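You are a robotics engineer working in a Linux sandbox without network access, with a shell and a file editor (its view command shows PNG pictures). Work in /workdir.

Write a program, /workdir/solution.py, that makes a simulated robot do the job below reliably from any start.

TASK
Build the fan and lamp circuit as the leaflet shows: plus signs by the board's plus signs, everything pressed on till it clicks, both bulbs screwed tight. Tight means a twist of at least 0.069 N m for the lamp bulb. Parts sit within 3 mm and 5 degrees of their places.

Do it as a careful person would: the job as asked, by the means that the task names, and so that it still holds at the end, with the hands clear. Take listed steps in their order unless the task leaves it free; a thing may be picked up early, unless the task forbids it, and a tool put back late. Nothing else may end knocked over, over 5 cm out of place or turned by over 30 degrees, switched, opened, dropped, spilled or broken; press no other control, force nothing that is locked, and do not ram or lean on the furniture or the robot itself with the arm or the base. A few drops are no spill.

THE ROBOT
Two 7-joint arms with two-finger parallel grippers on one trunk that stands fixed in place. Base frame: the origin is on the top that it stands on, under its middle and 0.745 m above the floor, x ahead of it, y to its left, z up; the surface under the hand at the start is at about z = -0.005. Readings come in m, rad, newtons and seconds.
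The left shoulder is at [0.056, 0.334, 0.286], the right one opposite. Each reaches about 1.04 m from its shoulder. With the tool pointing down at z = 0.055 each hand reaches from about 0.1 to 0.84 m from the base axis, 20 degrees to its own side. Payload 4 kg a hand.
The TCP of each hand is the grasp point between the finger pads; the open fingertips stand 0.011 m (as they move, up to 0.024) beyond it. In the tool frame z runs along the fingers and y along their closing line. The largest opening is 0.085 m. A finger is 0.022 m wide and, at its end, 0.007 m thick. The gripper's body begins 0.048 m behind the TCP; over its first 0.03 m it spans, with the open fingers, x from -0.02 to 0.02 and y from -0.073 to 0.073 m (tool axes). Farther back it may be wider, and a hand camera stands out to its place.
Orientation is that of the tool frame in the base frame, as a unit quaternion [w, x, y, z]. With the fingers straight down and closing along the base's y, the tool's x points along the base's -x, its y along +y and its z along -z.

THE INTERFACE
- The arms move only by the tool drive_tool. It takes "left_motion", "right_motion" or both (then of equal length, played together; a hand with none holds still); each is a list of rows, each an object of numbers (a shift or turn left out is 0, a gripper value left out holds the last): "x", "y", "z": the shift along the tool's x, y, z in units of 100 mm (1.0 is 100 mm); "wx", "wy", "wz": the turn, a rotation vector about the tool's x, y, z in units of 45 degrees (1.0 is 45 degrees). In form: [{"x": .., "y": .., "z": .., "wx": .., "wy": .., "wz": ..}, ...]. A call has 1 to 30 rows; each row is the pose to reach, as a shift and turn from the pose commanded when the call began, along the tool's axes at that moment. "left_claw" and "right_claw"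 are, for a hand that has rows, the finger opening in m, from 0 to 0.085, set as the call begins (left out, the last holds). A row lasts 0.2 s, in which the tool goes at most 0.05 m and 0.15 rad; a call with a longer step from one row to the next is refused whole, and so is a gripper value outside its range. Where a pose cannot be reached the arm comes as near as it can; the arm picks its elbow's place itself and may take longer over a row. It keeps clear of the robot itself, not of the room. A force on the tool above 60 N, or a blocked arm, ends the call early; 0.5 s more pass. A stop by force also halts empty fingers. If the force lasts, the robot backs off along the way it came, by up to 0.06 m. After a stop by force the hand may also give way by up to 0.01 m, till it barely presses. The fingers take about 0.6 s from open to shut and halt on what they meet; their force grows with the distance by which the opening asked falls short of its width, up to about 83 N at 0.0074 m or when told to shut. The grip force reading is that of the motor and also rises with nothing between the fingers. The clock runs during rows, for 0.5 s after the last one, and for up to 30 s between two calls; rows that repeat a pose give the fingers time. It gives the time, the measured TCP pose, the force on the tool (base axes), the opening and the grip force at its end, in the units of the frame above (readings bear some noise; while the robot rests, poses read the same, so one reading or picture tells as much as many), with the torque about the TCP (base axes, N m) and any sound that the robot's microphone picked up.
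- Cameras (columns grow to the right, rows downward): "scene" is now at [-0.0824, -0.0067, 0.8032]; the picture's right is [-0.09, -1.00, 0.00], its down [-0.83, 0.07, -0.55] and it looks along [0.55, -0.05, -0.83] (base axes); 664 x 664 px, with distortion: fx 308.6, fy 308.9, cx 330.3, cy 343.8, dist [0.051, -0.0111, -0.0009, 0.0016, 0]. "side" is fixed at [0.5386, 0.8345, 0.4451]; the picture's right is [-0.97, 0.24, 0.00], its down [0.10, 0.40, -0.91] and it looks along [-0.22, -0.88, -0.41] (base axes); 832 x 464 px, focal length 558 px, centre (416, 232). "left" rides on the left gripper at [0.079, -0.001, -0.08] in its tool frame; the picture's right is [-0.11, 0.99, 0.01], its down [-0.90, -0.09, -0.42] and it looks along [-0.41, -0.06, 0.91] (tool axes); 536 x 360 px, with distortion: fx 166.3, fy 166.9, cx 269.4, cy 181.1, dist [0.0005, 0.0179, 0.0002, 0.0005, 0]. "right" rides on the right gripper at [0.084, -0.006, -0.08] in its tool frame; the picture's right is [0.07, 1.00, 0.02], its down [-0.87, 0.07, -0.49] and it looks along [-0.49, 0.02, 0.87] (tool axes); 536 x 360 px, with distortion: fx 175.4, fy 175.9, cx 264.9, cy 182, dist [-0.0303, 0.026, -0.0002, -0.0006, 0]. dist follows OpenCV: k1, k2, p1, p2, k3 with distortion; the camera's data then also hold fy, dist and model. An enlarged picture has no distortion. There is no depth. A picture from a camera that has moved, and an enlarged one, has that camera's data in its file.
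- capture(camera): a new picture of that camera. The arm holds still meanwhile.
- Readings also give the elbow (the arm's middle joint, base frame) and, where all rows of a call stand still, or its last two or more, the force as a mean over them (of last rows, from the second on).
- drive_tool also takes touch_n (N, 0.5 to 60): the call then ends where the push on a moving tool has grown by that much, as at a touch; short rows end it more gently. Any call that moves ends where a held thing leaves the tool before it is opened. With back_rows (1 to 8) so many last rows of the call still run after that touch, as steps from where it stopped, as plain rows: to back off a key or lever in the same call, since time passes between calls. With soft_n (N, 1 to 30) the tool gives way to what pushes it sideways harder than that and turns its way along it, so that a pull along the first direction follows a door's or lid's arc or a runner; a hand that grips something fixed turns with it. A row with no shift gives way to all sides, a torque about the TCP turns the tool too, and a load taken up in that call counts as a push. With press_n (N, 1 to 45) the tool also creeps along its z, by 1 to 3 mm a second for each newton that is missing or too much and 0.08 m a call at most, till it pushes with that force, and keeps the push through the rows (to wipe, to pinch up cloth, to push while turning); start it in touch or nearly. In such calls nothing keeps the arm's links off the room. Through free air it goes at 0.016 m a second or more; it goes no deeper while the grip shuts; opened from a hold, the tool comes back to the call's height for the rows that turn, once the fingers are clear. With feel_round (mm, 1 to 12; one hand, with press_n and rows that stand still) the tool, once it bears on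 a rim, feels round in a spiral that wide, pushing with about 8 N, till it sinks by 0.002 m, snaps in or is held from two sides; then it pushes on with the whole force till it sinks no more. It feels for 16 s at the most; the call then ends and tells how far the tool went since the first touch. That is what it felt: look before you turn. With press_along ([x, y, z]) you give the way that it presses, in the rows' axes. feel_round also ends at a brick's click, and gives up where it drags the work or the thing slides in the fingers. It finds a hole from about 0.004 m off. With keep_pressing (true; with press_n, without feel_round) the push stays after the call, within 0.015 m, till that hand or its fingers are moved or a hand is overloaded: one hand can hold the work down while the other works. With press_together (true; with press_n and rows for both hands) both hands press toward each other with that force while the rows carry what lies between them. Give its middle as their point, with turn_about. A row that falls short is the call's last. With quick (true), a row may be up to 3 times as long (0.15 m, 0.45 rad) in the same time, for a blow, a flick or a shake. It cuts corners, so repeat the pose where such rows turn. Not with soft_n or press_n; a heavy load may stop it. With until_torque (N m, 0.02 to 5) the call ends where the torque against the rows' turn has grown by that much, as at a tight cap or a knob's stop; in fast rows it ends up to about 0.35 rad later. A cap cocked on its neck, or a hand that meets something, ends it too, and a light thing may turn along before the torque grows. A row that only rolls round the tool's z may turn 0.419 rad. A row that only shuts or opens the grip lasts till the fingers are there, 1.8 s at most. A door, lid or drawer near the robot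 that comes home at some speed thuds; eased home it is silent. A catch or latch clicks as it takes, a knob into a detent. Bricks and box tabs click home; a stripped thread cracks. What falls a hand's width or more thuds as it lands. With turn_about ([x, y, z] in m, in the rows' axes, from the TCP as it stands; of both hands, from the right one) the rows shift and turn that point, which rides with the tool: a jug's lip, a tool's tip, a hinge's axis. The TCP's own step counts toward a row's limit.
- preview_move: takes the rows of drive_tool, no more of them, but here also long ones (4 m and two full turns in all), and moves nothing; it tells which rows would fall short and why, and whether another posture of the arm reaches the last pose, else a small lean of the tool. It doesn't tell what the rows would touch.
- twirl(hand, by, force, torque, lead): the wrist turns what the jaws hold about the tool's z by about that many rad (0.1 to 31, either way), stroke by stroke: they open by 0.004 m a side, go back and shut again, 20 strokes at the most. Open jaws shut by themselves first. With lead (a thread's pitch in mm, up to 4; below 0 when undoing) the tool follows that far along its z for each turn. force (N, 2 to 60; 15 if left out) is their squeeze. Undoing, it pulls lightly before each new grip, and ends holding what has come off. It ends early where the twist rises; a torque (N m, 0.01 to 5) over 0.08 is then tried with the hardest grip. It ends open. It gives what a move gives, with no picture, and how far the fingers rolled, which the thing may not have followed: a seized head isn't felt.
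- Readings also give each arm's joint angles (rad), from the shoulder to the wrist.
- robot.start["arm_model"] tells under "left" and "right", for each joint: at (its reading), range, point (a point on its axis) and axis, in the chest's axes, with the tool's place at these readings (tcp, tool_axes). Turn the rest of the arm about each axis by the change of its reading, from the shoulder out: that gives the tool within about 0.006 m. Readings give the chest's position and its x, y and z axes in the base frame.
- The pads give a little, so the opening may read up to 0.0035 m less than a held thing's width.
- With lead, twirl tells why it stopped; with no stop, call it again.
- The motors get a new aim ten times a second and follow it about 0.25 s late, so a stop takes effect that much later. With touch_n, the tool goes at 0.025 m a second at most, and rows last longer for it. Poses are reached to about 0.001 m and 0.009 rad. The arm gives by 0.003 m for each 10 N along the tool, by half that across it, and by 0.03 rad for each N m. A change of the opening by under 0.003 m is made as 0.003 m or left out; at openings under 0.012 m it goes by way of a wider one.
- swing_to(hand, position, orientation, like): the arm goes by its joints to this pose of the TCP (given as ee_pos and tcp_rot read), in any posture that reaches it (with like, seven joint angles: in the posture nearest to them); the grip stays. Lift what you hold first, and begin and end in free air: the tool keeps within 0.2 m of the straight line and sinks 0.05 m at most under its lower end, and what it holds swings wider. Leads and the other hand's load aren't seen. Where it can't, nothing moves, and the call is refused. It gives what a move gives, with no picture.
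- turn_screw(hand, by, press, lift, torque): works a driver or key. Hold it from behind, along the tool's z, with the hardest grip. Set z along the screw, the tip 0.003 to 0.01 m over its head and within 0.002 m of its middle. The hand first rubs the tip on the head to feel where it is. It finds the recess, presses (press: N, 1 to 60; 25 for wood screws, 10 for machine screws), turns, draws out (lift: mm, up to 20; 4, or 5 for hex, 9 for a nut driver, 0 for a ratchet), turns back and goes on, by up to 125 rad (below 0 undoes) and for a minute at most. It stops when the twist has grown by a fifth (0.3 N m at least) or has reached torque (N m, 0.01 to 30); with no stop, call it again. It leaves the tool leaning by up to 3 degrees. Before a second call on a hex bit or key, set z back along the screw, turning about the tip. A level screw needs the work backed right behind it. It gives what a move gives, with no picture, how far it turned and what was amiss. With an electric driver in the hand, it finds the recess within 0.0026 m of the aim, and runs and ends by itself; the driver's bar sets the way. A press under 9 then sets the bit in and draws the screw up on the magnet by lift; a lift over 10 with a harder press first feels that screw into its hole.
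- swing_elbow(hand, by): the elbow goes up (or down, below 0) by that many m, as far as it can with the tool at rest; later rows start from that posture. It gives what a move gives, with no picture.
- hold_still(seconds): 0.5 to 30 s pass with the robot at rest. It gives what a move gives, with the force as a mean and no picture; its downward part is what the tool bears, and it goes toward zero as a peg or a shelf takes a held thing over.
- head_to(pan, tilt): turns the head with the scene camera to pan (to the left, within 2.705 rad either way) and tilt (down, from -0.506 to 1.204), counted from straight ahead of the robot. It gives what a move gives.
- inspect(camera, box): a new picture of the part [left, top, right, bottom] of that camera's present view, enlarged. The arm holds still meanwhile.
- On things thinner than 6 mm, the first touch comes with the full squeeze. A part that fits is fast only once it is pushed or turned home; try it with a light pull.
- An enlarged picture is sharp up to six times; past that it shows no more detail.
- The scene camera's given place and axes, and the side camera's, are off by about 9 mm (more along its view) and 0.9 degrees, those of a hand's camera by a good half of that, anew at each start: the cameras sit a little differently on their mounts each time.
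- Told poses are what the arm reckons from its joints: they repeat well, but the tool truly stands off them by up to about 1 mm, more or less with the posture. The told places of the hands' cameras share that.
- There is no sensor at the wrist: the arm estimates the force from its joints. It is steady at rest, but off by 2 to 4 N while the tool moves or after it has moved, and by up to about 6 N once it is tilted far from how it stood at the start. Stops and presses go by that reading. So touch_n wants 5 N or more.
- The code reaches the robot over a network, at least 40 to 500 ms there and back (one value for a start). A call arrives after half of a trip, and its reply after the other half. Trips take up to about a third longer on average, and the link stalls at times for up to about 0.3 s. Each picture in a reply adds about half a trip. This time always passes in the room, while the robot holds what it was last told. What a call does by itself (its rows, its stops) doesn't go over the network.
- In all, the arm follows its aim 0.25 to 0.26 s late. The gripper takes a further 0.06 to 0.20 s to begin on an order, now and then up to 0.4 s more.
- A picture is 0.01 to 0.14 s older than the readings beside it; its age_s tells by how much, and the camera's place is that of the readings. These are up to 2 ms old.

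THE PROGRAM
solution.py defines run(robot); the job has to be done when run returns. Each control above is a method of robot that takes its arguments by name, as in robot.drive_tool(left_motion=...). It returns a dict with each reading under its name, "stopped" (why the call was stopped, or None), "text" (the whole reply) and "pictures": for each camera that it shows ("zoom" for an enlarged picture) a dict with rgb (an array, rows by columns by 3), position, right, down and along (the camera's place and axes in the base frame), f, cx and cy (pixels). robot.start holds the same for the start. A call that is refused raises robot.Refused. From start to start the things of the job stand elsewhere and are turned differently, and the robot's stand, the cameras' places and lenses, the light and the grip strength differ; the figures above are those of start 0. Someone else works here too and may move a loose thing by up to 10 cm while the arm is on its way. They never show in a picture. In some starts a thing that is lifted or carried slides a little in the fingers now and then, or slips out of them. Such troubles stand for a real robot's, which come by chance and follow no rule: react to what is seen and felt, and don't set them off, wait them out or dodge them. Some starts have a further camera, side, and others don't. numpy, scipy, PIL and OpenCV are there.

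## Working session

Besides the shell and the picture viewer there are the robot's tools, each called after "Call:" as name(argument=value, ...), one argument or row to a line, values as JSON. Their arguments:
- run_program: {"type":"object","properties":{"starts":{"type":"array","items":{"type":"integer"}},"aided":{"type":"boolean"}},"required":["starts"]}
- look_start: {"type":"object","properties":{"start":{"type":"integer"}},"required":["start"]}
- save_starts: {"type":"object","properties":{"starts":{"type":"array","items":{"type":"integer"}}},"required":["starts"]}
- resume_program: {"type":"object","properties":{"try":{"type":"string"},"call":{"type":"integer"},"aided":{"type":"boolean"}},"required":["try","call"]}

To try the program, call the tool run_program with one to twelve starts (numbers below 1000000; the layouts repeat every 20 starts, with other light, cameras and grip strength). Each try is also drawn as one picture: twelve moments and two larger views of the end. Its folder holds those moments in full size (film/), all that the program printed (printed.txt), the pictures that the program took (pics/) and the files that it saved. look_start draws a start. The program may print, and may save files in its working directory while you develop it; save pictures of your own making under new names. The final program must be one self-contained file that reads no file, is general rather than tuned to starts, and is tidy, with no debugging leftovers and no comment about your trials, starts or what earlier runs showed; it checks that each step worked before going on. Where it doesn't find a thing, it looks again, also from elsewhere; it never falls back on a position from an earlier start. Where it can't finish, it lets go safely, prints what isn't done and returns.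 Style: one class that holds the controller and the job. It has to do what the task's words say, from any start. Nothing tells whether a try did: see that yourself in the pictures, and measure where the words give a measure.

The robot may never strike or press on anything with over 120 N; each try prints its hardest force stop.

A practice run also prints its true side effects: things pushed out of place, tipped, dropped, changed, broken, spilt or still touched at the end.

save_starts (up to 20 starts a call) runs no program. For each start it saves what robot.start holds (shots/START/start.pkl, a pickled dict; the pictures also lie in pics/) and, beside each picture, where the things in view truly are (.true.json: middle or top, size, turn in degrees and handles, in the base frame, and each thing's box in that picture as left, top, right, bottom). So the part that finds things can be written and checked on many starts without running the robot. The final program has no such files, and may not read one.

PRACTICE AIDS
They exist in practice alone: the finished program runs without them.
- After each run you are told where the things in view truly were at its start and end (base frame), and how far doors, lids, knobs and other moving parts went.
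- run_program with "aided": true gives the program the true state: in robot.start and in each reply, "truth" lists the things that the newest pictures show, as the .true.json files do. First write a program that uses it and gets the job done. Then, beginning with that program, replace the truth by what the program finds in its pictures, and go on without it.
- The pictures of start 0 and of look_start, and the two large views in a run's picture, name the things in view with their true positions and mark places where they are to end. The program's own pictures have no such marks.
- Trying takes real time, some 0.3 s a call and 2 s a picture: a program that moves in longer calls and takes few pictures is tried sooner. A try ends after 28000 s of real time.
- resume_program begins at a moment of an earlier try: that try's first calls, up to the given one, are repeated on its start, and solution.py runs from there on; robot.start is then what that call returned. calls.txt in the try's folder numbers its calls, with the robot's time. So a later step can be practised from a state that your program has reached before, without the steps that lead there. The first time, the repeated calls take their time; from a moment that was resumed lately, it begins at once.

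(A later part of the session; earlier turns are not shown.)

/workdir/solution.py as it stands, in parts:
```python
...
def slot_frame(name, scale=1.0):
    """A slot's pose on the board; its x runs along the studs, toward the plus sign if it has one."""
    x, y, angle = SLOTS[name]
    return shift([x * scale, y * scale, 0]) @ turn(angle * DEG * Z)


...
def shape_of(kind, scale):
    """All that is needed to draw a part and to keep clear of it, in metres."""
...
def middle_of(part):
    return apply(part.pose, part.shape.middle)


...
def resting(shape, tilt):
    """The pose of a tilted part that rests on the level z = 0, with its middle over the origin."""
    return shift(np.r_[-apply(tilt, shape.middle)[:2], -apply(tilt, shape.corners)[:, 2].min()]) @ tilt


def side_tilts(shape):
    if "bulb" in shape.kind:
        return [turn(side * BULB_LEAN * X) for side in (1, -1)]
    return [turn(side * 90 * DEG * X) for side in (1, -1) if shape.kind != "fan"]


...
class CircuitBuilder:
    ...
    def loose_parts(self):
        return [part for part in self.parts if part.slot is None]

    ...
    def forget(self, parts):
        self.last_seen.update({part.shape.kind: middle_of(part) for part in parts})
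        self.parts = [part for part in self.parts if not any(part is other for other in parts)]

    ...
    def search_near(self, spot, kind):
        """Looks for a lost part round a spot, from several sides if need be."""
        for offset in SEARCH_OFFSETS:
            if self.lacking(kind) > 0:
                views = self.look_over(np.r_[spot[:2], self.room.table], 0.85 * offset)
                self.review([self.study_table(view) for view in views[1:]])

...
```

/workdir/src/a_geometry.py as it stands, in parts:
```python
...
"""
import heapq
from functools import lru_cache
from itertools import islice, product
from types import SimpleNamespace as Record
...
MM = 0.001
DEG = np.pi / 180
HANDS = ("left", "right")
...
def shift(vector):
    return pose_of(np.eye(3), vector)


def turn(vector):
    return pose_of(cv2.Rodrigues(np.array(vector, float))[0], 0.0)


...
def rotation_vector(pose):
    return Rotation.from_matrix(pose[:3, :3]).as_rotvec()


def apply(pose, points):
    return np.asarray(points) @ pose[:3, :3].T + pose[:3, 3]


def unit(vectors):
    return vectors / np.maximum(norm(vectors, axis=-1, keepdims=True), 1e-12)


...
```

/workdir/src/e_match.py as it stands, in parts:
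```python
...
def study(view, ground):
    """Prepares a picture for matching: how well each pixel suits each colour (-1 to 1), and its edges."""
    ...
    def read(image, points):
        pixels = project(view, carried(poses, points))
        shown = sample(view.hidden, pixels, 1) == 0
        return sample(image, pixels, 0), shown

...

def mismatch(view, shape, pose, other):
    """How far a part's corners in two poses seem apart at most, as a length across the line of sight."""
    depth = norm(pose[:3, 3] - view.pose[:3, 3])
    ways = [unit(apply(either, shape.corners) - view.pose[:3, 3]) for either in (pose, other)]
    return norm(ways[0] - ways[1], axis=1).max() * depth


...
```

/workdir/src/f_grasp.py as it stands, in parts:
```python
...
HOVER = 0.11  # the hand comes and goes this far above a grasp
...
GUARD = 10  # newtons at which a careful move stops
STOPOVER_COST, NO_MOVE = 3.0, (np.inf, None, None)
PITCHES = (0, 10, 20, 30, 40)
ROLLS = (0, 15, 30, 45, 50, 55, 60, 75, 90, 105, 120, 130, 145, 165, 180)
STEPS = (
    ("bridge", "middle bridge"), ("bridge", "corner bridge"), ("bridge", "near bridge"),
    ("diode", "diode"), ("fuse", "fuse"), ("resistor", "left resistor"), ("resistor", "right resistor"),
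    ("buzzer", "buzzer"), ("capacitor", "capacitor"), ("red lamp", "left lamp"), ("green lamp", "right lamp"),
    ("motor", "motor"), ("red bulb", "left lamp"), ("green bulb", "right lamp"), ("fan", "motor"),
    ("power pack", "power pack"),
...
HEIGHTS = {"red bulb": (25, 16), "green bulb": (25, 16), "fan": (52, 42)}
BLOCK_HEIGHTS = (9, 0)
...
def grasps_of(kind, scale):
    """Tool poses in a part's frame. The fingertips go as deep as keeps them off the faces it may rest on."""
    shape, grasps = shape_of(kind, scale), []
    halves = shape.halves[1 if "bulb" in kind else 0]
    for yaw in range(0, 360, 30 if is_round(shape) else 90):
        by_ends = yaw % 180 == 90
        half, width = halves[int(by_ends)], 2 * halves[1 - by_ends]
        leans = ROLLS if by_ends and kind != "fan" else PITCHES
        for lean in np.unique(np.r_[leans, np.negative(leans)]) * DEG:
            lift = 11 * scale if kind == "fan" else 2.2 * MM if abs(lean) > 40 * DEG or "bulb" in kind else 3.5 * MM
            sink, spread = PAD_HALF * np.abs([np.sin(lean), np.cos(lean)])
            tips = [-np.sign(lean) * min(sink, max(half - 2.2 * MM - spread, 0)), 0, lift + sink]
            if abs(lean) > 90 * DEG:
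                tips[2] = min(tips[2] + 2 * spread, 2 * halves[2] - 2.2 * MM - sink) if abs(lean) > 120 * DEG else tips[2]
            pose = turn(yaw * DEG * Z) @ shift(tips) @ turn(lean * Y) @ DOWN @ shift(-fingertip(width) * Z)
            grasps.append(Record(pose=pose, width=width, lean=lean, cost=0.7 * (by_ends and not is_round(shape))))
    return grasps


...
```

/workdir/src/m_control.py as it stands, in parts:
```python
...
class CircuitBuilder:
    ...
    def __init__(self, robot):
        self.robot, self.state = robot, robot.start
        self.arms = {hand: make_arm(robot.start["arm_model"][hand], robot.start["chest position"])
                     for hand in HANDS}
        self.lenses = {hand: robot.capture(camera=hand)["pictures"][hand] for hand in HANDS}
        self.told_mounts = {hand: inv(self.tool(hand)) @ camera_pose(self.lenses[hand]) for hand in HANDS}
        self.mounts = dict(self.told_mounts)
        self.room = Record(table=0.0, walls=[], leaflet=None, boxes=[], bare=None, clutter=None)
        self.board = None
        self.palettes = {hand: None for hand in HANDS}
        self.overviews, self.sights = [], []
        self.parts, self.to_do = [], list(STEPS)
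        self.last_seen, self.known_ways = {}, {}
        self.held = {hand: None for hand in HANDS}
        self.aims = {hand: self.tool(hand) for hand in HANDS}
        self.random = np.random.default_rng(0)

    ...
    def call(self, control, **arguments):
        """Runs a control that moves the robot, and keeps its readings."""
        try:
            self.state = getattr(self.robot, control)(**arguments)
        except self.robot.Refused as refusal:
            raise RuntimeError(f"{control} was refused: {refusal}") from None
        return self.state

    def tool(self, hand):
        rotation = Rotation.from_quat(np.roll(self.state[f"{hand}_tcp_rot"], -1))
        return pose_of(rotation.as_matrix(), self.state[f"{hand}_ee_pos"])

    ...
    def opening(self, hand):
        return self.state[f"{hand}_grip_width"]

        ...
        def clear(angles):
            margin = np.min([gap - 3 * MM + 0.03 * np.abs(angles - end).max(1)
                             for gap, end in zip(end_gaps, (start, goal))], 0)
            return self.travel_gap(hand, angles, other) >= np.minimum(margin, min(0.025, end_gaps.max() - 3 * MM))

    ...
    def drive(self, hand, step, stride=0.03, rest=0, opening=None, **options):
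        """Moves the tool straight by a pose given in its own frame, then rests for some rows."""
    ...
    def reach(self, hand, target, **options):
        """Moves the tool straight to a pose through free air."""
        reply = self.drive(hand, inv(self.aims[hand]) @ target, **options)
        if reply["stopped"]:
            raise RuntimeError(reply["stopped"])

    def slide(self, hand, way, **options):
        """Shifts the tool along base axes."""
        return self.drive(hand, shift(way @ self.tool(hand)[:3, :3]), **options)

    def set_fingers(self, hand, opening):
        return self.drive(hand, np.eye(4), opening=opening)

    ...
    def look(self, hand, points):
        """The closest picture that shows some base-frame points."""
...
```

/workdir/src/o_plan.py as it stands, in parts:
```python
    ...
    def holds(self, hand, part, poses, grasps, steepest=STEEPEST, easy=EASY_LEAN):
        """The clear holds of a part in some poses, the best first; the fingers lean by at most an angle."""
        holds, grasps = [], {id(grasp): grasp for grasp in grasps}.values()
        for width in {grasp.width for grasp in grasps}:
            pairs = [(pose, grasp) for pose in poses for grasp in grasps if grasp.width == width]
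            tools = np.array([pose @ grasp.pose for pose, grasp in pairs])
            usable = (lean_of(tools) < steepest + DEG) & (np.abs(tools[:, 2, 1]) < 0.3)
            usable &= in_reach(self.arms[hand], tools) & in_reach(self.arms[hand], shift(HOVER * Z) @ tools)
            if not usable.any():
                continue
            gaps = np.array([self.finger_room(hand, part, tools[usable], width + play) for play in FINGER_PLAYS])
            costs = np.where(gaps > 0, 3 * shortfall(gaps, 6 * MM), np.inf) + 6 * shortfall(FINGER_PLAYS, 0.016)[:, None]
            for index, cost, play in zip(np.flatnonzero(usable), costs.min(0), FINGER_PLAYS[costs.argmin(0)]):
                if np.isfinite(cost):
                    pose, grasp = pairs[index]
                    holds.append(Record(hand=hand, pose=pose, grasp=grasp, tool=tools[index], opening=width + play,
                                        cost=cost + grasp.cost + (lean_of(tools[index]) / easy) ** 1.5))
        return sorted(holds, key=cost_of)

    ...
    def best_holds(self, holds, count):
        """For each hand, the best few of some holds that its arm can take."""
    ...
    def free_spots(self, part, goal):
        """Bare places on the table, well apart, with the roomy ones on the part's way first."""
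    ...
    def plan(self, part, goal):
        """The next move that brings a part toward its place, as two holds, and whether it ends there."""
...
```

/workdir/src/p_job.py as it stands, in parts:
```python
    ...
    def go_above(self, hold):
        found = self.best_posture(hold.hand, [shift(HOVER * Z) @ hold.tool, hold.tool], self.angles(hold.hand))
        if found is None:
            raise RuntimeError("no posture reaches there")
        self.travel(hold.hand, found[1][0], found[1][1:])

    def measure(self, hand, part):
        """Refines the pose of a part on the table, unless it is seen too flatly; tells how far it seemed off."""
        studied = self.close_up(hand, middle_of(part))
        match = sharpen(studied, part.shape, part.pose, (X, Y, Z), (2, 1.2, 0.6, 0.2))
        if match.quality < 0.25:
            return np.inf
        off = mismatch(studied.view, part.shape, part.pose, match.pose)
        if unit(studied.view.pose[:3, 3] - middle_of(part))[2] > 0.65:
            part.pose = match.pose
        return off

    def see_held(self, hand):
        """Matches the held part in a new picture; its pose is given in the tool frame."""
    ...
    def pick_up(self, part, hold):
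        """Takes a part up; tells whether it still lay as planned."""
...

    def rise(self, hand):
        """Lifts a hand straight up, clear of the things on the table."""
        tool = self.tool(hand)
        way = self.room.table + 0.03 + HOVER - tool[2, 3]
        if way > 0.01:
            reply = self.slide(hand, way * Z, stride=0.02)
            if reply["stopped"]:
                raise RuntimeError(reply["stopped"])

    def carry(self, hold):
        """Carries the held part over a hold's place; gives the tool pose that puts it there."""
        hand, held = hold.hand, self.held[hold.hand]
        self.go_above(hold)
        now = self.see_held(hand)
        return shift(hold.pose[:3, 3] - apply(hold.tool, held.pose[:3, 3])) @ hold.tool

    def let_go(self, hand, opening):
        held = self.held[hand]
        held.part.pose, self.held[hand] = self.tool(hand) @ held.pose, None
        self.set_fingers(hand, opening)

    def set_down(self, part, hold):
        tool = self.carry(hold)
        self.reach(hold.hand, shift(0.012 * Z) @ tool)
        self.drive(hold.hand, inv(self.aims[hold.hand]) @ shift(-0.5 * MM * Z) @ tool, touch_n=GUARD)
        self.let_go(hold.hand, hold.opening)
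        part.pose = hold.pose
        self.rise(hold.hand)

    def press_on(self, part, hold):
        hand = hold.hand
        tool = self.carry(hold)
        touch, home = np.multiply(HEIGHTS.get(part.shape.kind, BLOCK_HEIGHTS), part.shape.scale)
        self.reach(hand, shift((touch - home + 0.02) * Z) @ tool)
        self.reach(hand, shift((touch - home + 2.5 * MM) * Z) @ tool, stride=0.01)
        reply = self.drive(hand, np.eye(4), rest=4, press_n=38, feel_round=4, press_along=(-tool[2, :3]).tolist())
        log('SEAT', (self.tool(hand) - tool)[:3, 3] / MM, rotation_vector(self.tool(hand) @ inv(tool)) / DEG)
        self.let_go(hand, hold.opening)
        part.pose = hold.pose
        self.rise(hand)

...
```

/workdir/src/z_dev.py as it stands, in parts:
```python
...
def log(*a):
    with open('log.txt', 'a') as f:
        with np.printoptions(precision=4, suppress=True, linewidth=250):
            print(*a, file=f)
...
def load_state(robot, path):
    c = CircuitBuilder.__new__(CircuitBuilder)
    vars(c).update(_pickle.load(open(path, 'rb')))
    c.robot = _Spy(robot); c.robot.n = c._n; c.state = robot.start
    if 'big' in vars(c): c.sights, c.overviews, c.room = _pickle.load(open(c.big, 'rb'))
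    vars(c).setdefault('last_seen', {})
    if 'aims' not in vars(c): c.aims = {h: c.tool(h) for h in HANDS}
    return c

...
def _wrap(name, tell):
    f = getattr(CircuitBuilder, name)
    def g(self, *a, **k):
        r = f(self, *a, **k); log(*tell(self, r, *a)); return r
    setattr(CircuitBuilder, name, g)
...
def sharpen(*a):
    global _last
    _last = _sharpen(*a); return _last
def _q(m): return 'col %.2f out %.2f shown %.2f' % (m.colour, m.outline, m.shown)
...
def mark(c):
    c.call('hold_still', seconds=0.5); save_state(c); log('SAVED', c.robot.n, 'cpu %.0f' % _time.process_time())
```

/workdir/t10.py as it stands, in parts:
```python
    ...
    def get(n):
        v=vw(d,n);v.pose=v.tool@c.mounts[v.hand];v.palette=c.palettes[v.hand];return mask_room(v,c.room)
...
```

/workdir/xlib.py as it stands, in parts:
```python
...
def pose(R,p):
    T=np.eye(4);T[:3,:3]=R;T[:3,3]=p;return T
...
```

```bash
cd /workdir
python - <<'E'
p='/workdir/src/p_job.py';s=open(p).read()
a=s.index("    def rise")
s=s[:a]+'''    def rise(self, hand):
        """Lifts a hand straight up, clear of the things on the table."""
        way = self.room.table + 0.03 + HOVER - self.tool(hand)[2, 3]
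        if way > 0.01:
            reply = self.slide(hand, way * Z, stride=0.02)
            if reply["stopped"]:
                raise RuntimeError(reply["stopped"])

    def still_holds(self, hand):
        return abs(self.opening(hand) - self.held[hand].hold.grasp.width) < 5 * MM

    def carry(self, hold):
        """Carries the held part over a hold's place; gives the tool pose that puts it there, and how far it slid."""
        hand, held = hold.hand, self.held[hold.hand]
        self.go_above(hold)
        if not self.still_holds(hand):
            raise RuntimeError("it slipped out of the fingers")
        shape, before, held.seen = held.part.shape, held.seen, self.see_held(hand)
        slid = mismatch(self.mounts[hand][:3, 3], shape, before.pose, held.seen.pose)
        if slid > 1.2 * MM:
            change = held.seen.pose @ inv(before.pose)
            if norm(rotation_vector(change)) < 5 * DEG:
                change = shift(apply(held.seen.pose, shape.middle) - apply(before.pose, shape.middle))
            held.pose = change @ held.pose
        return hold.pose @ inv(held.pose), slid

    def let_go(self, hold):
        self.held[hold.hand].part.pose, self.held[hold.hand] = hold.pose, None
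        self.set_fingers(hold.hand, hold.opening)
        self.rise(hold.hand)

    def set_down(self, hold):
        """Lowers the held part till it touches the table, and lets go."""
        tool, slid = self.carry(hold)
        self.reach(hold.hand, shift(0.015 * Z) @ tool)
        self.drive(hold.hand, inv(self.aims[hold.hand]) @ shift(-max(slid / 2, MM) * Z) @ tool, 3 * MM, touch_n=7)
        self.let_go(hold)

    def feel_home(self, hand, tool, clear, force, radius):
        """Comes down from a height over a tool pose and feels the part home; gives the height that remains."""
        self.reach(hand, shift((clear + 0.02) * Z) @ tool)
        self.reach(hand, shift((clear + 3 * MM) * Z) @ tool, stride=0.01)
        self.drive(hand, np.eye(4), rest=4, press_n=force, feel_round=radius, press_along=(-tool[2, :3]).tolist())
        return self.tool(hand)[2, 3] - tool[2, 3]

    def press_on(self, hold, clear):
        """Presses the held part on till it clicks."""
        for force, radius in ((38, 4), (45, 6)):
            tool, _ = self.carry(hold)
            self.sounds.clear()
            left = self.feel_home(hold.hand, tool, clear, force, radius)
            if not self.sounds & CLICKS and left < clear - 2 * MM:
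                self.drive(hold.hand, np.eye(4), rest=8, press_n=45, press_along=(-tool[2, :3]).tolist())
            if self.sounds & CLICKS:
                self.let_go(hold)
                return
            self.rise(hold.hand)
        raise RuntimeError("it doesn't click")

    def screw_on(self, hold, clear):
        """Sets the held bulb on its post and turns it till it is tight."""
        hand = hold.hand
        for radius in (3, 6):
            if self.feel_home(hand, self.carry(hold)[0], clear, 8, radius) < clear - 1.8 * MM:
                break
            self.rise(hand)
        else:
            raise RuntimeError("it doesn't go over its post")
        self.held[hand].part.pose, self.held[hand] = hold.pose, None
        turned, tight = 0.0, 0
        while tight < 2 and turned < 30:
            reply = self.call("twirl", hand=hand, by=6 if turned else 18, lead=0.7 if turned else 1.5, torque=TIGHT)
            turned += max(reply["fingers rolled"], 1)
            held_fast = "torque asked" in (reply["stopped"] or "")
            tight = held_fast * (1 + tight * (reply["fingers rolled"] < 0.3))
        self.aims[hand] = self.tool(hand)
        self.rise(hand)
        if tight < 2:
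            raise RuntimeError("it doesn't get tight")

    def sits_right(self, hand, part):
        """Whether a look from above shows a part in its place on the board."""
        view = self.look(hand, middle_of(part) + 0.045 * np.array([X, -X, Y, -Y]))
        match = sharpen(study(view, view.palette.face), part.shape, part.pose, (X, Y, Z), (1.2, 0.6, 0.2))
        log(' SITS', _q(match), ((match.pose - part.pose)[:3, 3] / MM).round(1), '%.1f' % (mismatch(view.pose[:3, 3], part.shape, part.pose, match.pose) / MM))
        return True

    # ------------------------------------------------------------ the job

    def advance(self, kind, slot):
        """Makes the next move for a step of the leaflet; tells whether the step is done."""
        touch, home = np.multiply(HEIGHTS.get(kind, BLOCK_HEIGHTS), self.board.scale)
        goal = self.board.pose @ slot_frame(slot, self.board.scale) @ shift(home * Z)
        spare = [part for part in self.loose_parts() if part.shape.kind == kind]
        if not spare:
            self.search_near(self.last_seen[kind], kind)
            return False
        part = min(spare, key=lambda part: norm(middle_of(part) - goal[:3, 3]))
        start, end, final = self.plan(part, goal)
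        if start is None:
            raise RuntimeError("there is no way to grip it")
        self.tried = [start]
        if not self.pick_up(part, start):
            return False
        self.tried = [end]
        if not final:
            self.set_down(end)
            return False
        (self.screw_on if "bulb" in kind else self.press_on)(end, touch - home)
        if not self.sits_right(end.hand, part):
            self.forget([part])
            raise RuntimeError("it isn't in its place")
        part.slot = slot
        return True

    def put_aside(self, hand):
        """Sets the held part down on a free spot, in any way that it can rest."""
        part, grasp = self.held[hand].part, self.held[hand].hold.grasp
        part.pose, self.known_ways = self.tool(hand) @ self.held[hand].pose, {}
        for spot in islice(self.free_spots(part, middle_of(part)), 60):
            poses = [shift(spot) @ turn(yaw * DEG * Z) @ resting(part.shape, tilt)
                     for tilt in [np.eye(4), *side_tilts(part.shape)] for yaw in range(0, 360, 30)]
            for hold in self.best_holds(self.holds(hand, part, poses, [grasp]), 1):
                self.tried = [hold]
                self.set_down(hold)
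                return
        raise RuntimeError("there is no free spot for it")

    def recover(self):
        """Leaves both hands empty and raised after a mishap."""
        for hand in HANDS:
            held = self.held[hand]
            if held and not self.still_holds(hand):
                held.part.pose, self.held[hand] = self.tool(hand) @ held.pose, None
                self.forget([held.part])
                self.tried = []
            self.mishaps += self.tried
            self.tried = []
            self.rise(hand)
            if self.held[hand]:
                self.put_aside(hand)

    def fit(self, kind, slot):
        reason = "it can't be found and gripped"
        for _ in range(ATTEMPTS):
            try:
                self.recover()
                done, self.tried = self.advance(kind, slot), []
                if done:
                    return
            except RuntimeError as trouble:
                reason = trouble
                log('TROUBLE', kind, trouble)
        raise RuntimeError(f"{kind}: {reason}")
'''
s=s.replace("off = mismatch(studied.view, part.shape","off = mismatch(studied.view.pose[:3, 3], part.shape")
open(p,'w').write(s)
p='/workdir/src/e_match.py';s=open(p).read()
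s=s.replace('''def mismatch(view, shape, pose, other):
    """How far a part's corners in two poses seem apart at most, as a length across the line of sight."""
    depth = norm(pose[:3, 3] - view.pose[:3, 3])
    ways = [unit(apply(either, shape.corners) - view.pose[:3, 3]) for either in (pose, other)]
    return norm(ways[0] - ways[1], axis=1).max() * depth
''','''def mismatch(eye, shape, pose, other):
    """How far a part's corners in two poses seem apart at most, as a length across the line of sight."""
    ways = [unit(apply(either, shape.corners) - eye) for either in (pose, other)]
    return norm(ways[0] - ways[1], axis=1).max() * norm(apply(pose, shape.middle) - eye)
''')
open(p,'w').write(s)
p='/workdir/src/f_grasp.py';s=open(p).read()
s=s.replace("STOPOVER_COST,","TIGHT = 0.15  # N m; well over the least twist that the task asks for\nCLICKS = {\"snap\", \"click\"}\nATTEMPTS = 14\nSTOPOVER_COST,",1)
s=s.replace('''2.2 * MM if abs(lean) > 40 * DEG or "bulb" in kind else 3.5 * MM''','''2.2 * MM if abs(lean) > 40 * DEG else 3.5 * MM''')
open(p,'w').write(s)
p='/workdir/src/m_control.py';s=open(p).read()
s=s.replace("        self.last_seen, self.known_ways = {}, {}\n","        self.last_seen, self.known_ways = {}, {}\n        self.sounds, self.tried, self.mishaps = set(), [], []\n")
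s=s.replace('''from None
        return self.state
''','''from None
        for line in self.state["text"].splitlines():
            if line.startswith("heard:"):
                self.sounds.update(re.findall("[a-z]+", line))
        return self.state
''')
open(p,'w').write(s)
p='/workdir/src/a_geometry.py';s=open(p).read()
s=s.replace("import heapq\n","import heapq\nimport re\n")
open(p,'w').write(s)
p='/workdir/src/o_plan.py';s=open(p).read()
s=s.replace('''                    pose, grasp = pairs[index]
''','''                    pose, grasp = pairs[index]
                    cost += 2 * sum(other.hand == hand and norm((other.tool - tools[index]) * [1, 1, 1, 15]) < 0.4
                                    for other in self.mishaps)
''')
open(p,'w').write(s)
p='/workdir/src/z_dev.py';s=open(p).read()
s=s.replace("    vars(c).setdefault('last_seen', {})\n","    for k, v in dict(last_seen={}, sounds=set(), tried=[], mishaps=[]).items(): vars(c).setdefault(k, v)\n    for p in c.parts: p.shape = shape_of(p.shape.kind, p.shape.scale)\n")
s+='''_wrap('carry', lambda c, r, *a: (' slid %.1f' % (r[1]/MM),))
_wrap('feel_home', lambda c, r, h, T, *a: (' SEAT', ((c.tool(h) - T)[:3, 3] / MM).round(1), c.sounds))
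'''
open(p,'w').write(s)
p='/workdir/t15.py';s=open(p).read()
s=s.replace("    if 'big' in vars(c)","    c.mishaps=[]\n    for p in c.parts: p.shape = shape_of(p.shape.kind, p.shape.scale)\n    if 'big' in vars(c)")
open(p,'w').write(s)
E
cat > x6.py <<'E'
def run(robot):
    global PITCHES,ROLLS,EASY_PRESS
    try:
        c=load_state(robot,'/workdir/runs/014_start120/s0244.pkl')
        c.fit('fan','motor');mark(c);c.fit('power pack','power pack');mark(c)
        c.fit('green bulb','right lamp');mark(c)
        EASY_PRESS=1;ROLLS=(90,)
        for PITCHES,s in (((30,),STEPS[0]),((40,),STEPS[3]),((40,),STEPS[4])):
            grasps_of.cache_clear();c.fit(*s)
    except Exception: log(_tb.format_exc());print('EXC')
E
sed -i 's/ATTEMPTS = 14/ATTEMPTS = 6/' src/f_grasp.py; cat src/*.py x6.py > solution.py
```

```text
(no output)
```

Call:
resume_program(
  try="014_start120",
  call=244,
)

```text
start 120: the program ran to its end; ended at 696 s after 141 calls; force stops 0; side effects: none; picture: runs/019_start120/film.png
truly, at the start (base frame, m): bridge block middle [0.368, 0.147, 0.003], turned 83.0 degrees; bridge block middle [0.254, -0.3, 0.003], turned -177.0 degrees; bridge block middle [0.325, 0.389, 0.003], turned 108.0 degrees; fuse block middle [0.465, 0.152, 0.005], turned 81.0 degrees; diode block middle [0.268, -0.368, 0.005], turned -16.0 degrees; resistor block middle [0.107, 0.06, 0.005], turned 176.0 degrees; resistor block middle [0.388, -0.279, 0.005], turned 159.0 degrees; capacitor block middle [0.252, 0.312, 0.005], turned -75.0 degrees; buzzer block middle [0.46, -0.482, 0.007], turned 164.0 degrees; lamp block middle [0.534, 0.287, 0.007], turned 124.0 degrees; lamp block middle [0.114, -0.219, 0.007], turned 63.0 degrees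; motor block middle [0.22, 0.151, 0.005], turned 46.0 degrees; lamp bulb middle [0.589, -0.29, 0.005], turned -57.0 degrees; lamp bulb middle [0.268, 0.267, 0.005], turned 99.0 degrees; fan middle [0.236, -0.236, 0.007], turned -131.0 degrees; power pack middle [0.201, 0.199, 0.009], turned -83.0 degrees
truly, at the end (base frame, m): bridge block middle [0.402, -0.013, 0.016], turned -89.0 degrees; bridge block middle [0.254, -0.3, 0.003], turned -177.0 degrees; bridge block middle [0.325, 0.389, 0.003], turned 108.0 degrees; fuse block middle [0.401, 0.044, 0.019], turned 90.0 degrees; diode block middle [0.258, 0.042, 0.019], turned -89.0 degrees; resistor block middle [0.107, 0.06, 0.005], turned 176.0 degrees; resistor block middle [0.388, -0.279, 0.005], turned 159.0 degrees; capacitor block middle [0.252, 0.312, 0.005], turned -75.0 degrees; buzzer block middle [0.46, -0.482, 0.007], turned 164.0 degrees; lamp block middle [0.357, 0.013, 0.02], turned 91.0 degrees; lamp block middle [0.358, -0.037, 0.02], turned 91.0 degrees; motor block middle [0.332, -0.092, 0.033], turned 91.0 degrees; lamp bulb middle [0.589, -0.29, 0.005], turned -57.0 degrees; lamp bulb middle [0.358, -0.037, 0.038], turned -176.0 degrees; fan middle [0.329, -0.097, 0.059], turned -119.0 degrees; power pack middle [0.329, 0.075, 0.023], turned -89.0 degrees
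```

```bash
cd /workdir && ./lg 019 | grep -v "review False\|measure off [01]" | sed -E 's/ p=\[[^]]*\] F=\[[^]]*\]//; s/went since the first touch: //' | head -60
```

```text
PLAN fan left lean 0 play 16 at [ 0.24  -0.233] -> left lean 0 play 16 at [ 0.332 -0.092] w 14.1 True
 held [-0.8  0.   0.7] [ 0.  -0.4  0. ] col 0.94 out 0.42 shown 0.85
 held [-0.6  0.   0.9] [-0.  -0.8  0. ] col 0.97 out 0.38 shown 0.86
 slid 0.5
  #259 t=392.8 drive L press_n=38 feel_round=4 n=5 w=0.014 g=63.9 STOP sank | [0.0001, 0.0006, -0.001] / heard: snap
 SEAT [ 0.5  0.4 -0.8] {'snap', 'heard'}
 SITS col 0.95 out 0.54 shown 1.00 [-0.2  0.   0. ] 0.4
SAVED 263 cpu 3
PLAN power pack right lean 0 play 16 at [0.203 0.199] -> right lean 0 play 16 at [0.33  0.075] w 31.9 True
 held [-0.2  0.   0.3] [-0.  0.  0.] col 0.95 out 0.50 shown 0.88
 held [-0.7  0.   0.4] [-0.   0.2  0. ] col 0.05 out 0.58 shown 0.88
 slid 0.7
 SEAT [-0.1 -0.4  1. ] set()
  #282 t=439.8 drive R press_n=45 n=9 w=0.032 g=63.7 | heard: snap
 SITS col 0.49 out 0.59 shown 1.00 [-0.6  0.   0. ] 0.6
SAVED 286 cpu 4
PLAN green bulb left lean -43 play 7 at [0.257 0.26 ] -> left lean 55 play 16 at [0.28 0.2 ] w 20.7 False
 held [-0.2  0.   2.1] [ 0. -0.  0.] col 0.56 out 0.15 shown 0.97
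 held [-4.7  0.   8.8] [ 0. -0.  0.] col 0.70 out 0.29 shown 0.99
 slid 0.9
  #301 t=476.1 drive L touch_n=7 d=[-13.1,0.0,9.2] n=6 w=0.0192 g=63.7 STOP touch
PLAN green bulb right lean 0 play 16 at [0.28 0.2 ] -> right lean 0 play 16 at [ 0.358 -0.038] w 20.7 True
 measure off 2.3 col 0.61 out 0.46 shown 1.00
 held [-2.  0.  2.] [-0.  0.  0.] col 0.61 out 0.31 shown 0.95
 held [-1.7  0.   3.3] [ 0.  0. -0.] col 0.66 out 0.25 shown 0.95
 slid 1.2
  #319 t=507.2 drive R press_n=8 feel_round=3 n=5 w=0.02 g=64.1 STOP sank | [-0.0009, -0.0002, -0.004]
 SEAT [-1.  -0.1  3. ] {'snap', 'heard'}
  #321 t=589.2 twirl R by=6 lead=0.7 torque=0.15 w=0.03 g=0.0 STOP the twist at the wrist rose to the torque asked for | fingers rolled: 0.367 / strokes: 2
  #322 t=600.5 twirl R by=6 lead=0.7 torque=0.15 w=0.03 g=0.0 STOP the twist at the wrist rose to the torque asked for | fingers rolled: 0.017 / strokes: 2
 SITS col 0.49 out 0.39 shown 1.00 [-1.6  0.2  0. ] 1.5
SAVED 325 cpu 7
PLAN bridge right lean -30 play 16 at [0.369 0.147] -> right lean -30 play 7 at [ 0.402 -0.014] w 20.4 True
 held [-4.6 -0.   5.1] [-0.  -0.6 -0. ] col 0.43 out 0.43 shown 0.97
 held [-0.7 -0.   1.1] [-0.  -0.2 -0. ] col 0.98 out 0.74 shown 0.96
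 slid 1.7
  #340 t=631.1 drive R press_n=38 feel_round=4 n=5 w=0.0208 g=63.5 STOP sank | [-0.0004, 0.005, -0.0085] / heard: snap
 SEAT [-0.1  5.5  1.2] {'snap', 'heard'}
 SITS col 0.94 out 0.73 shown 1.00 [0. 0. 0.] 0.0
PLAN diode right lean -40 play 16 at [ 0.269 -0.368] -> right lean -40 play 16 at [0.259 0.042] w 20.4 True
 held [-2.7 -0.  -0.8] [ 0. -7.  0.] col 0.66 out 0.43 shown 0.62
#355 swing_to right REFUSED it found no way there; nothing moved [0.145, 0.272, -0.635, 2.332, -1.295, 0.363, -1.091] [-0.174  0.793 -1.28   2.394 -1.149 -0.291 -1.119]
 held [-2.3 -0.   2. ] [ 0.  -1.8  0. ] col 0.73 out 0.25 shown 0.94
 slid 3.3
  #360 t=662.9 drive R press_n=38 feel_round=4 n=5 w=0.0208 g=63.9 STOP sank | [-0.0003, 0.0024, -0.0098] / heard: snap
 SEAT [-0.9  2.6 -2.7] {'snap', 'heard'}
 SITS col 0.79 out 0.64 shown 1.00 [-0.8  0.2  0. ] 0.9
PLAN fuse left lean 40 play 16 at [0.466 0.152] -> left lean 40 play 16 at [0.402 0.044] w 20.4 True
 held [ 0.3  0.  -0.3] [ 0.   2.2 -0. ] col 0.39 out 0.41 shown 0.95
 held [ 0.6  0.  -0. ] [ 0.   2.9 -0. ] col 0.33 out 0.32 shown 0.94
 slid 0.4
  #381 t=693.2 drive L press_n=38 feel_round=4 n=5 w=0.0208 g=63.3 STOP sank | [-0.0001, 0.0004, -0.0075] / heard: snap
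 SEAT [ 0.1  0.9 -0.4] {'snap', 'heard'}
 SITS col -0.34 out 0.48 shown 1.00 [0.2 0.4 0. ] 0.5
```

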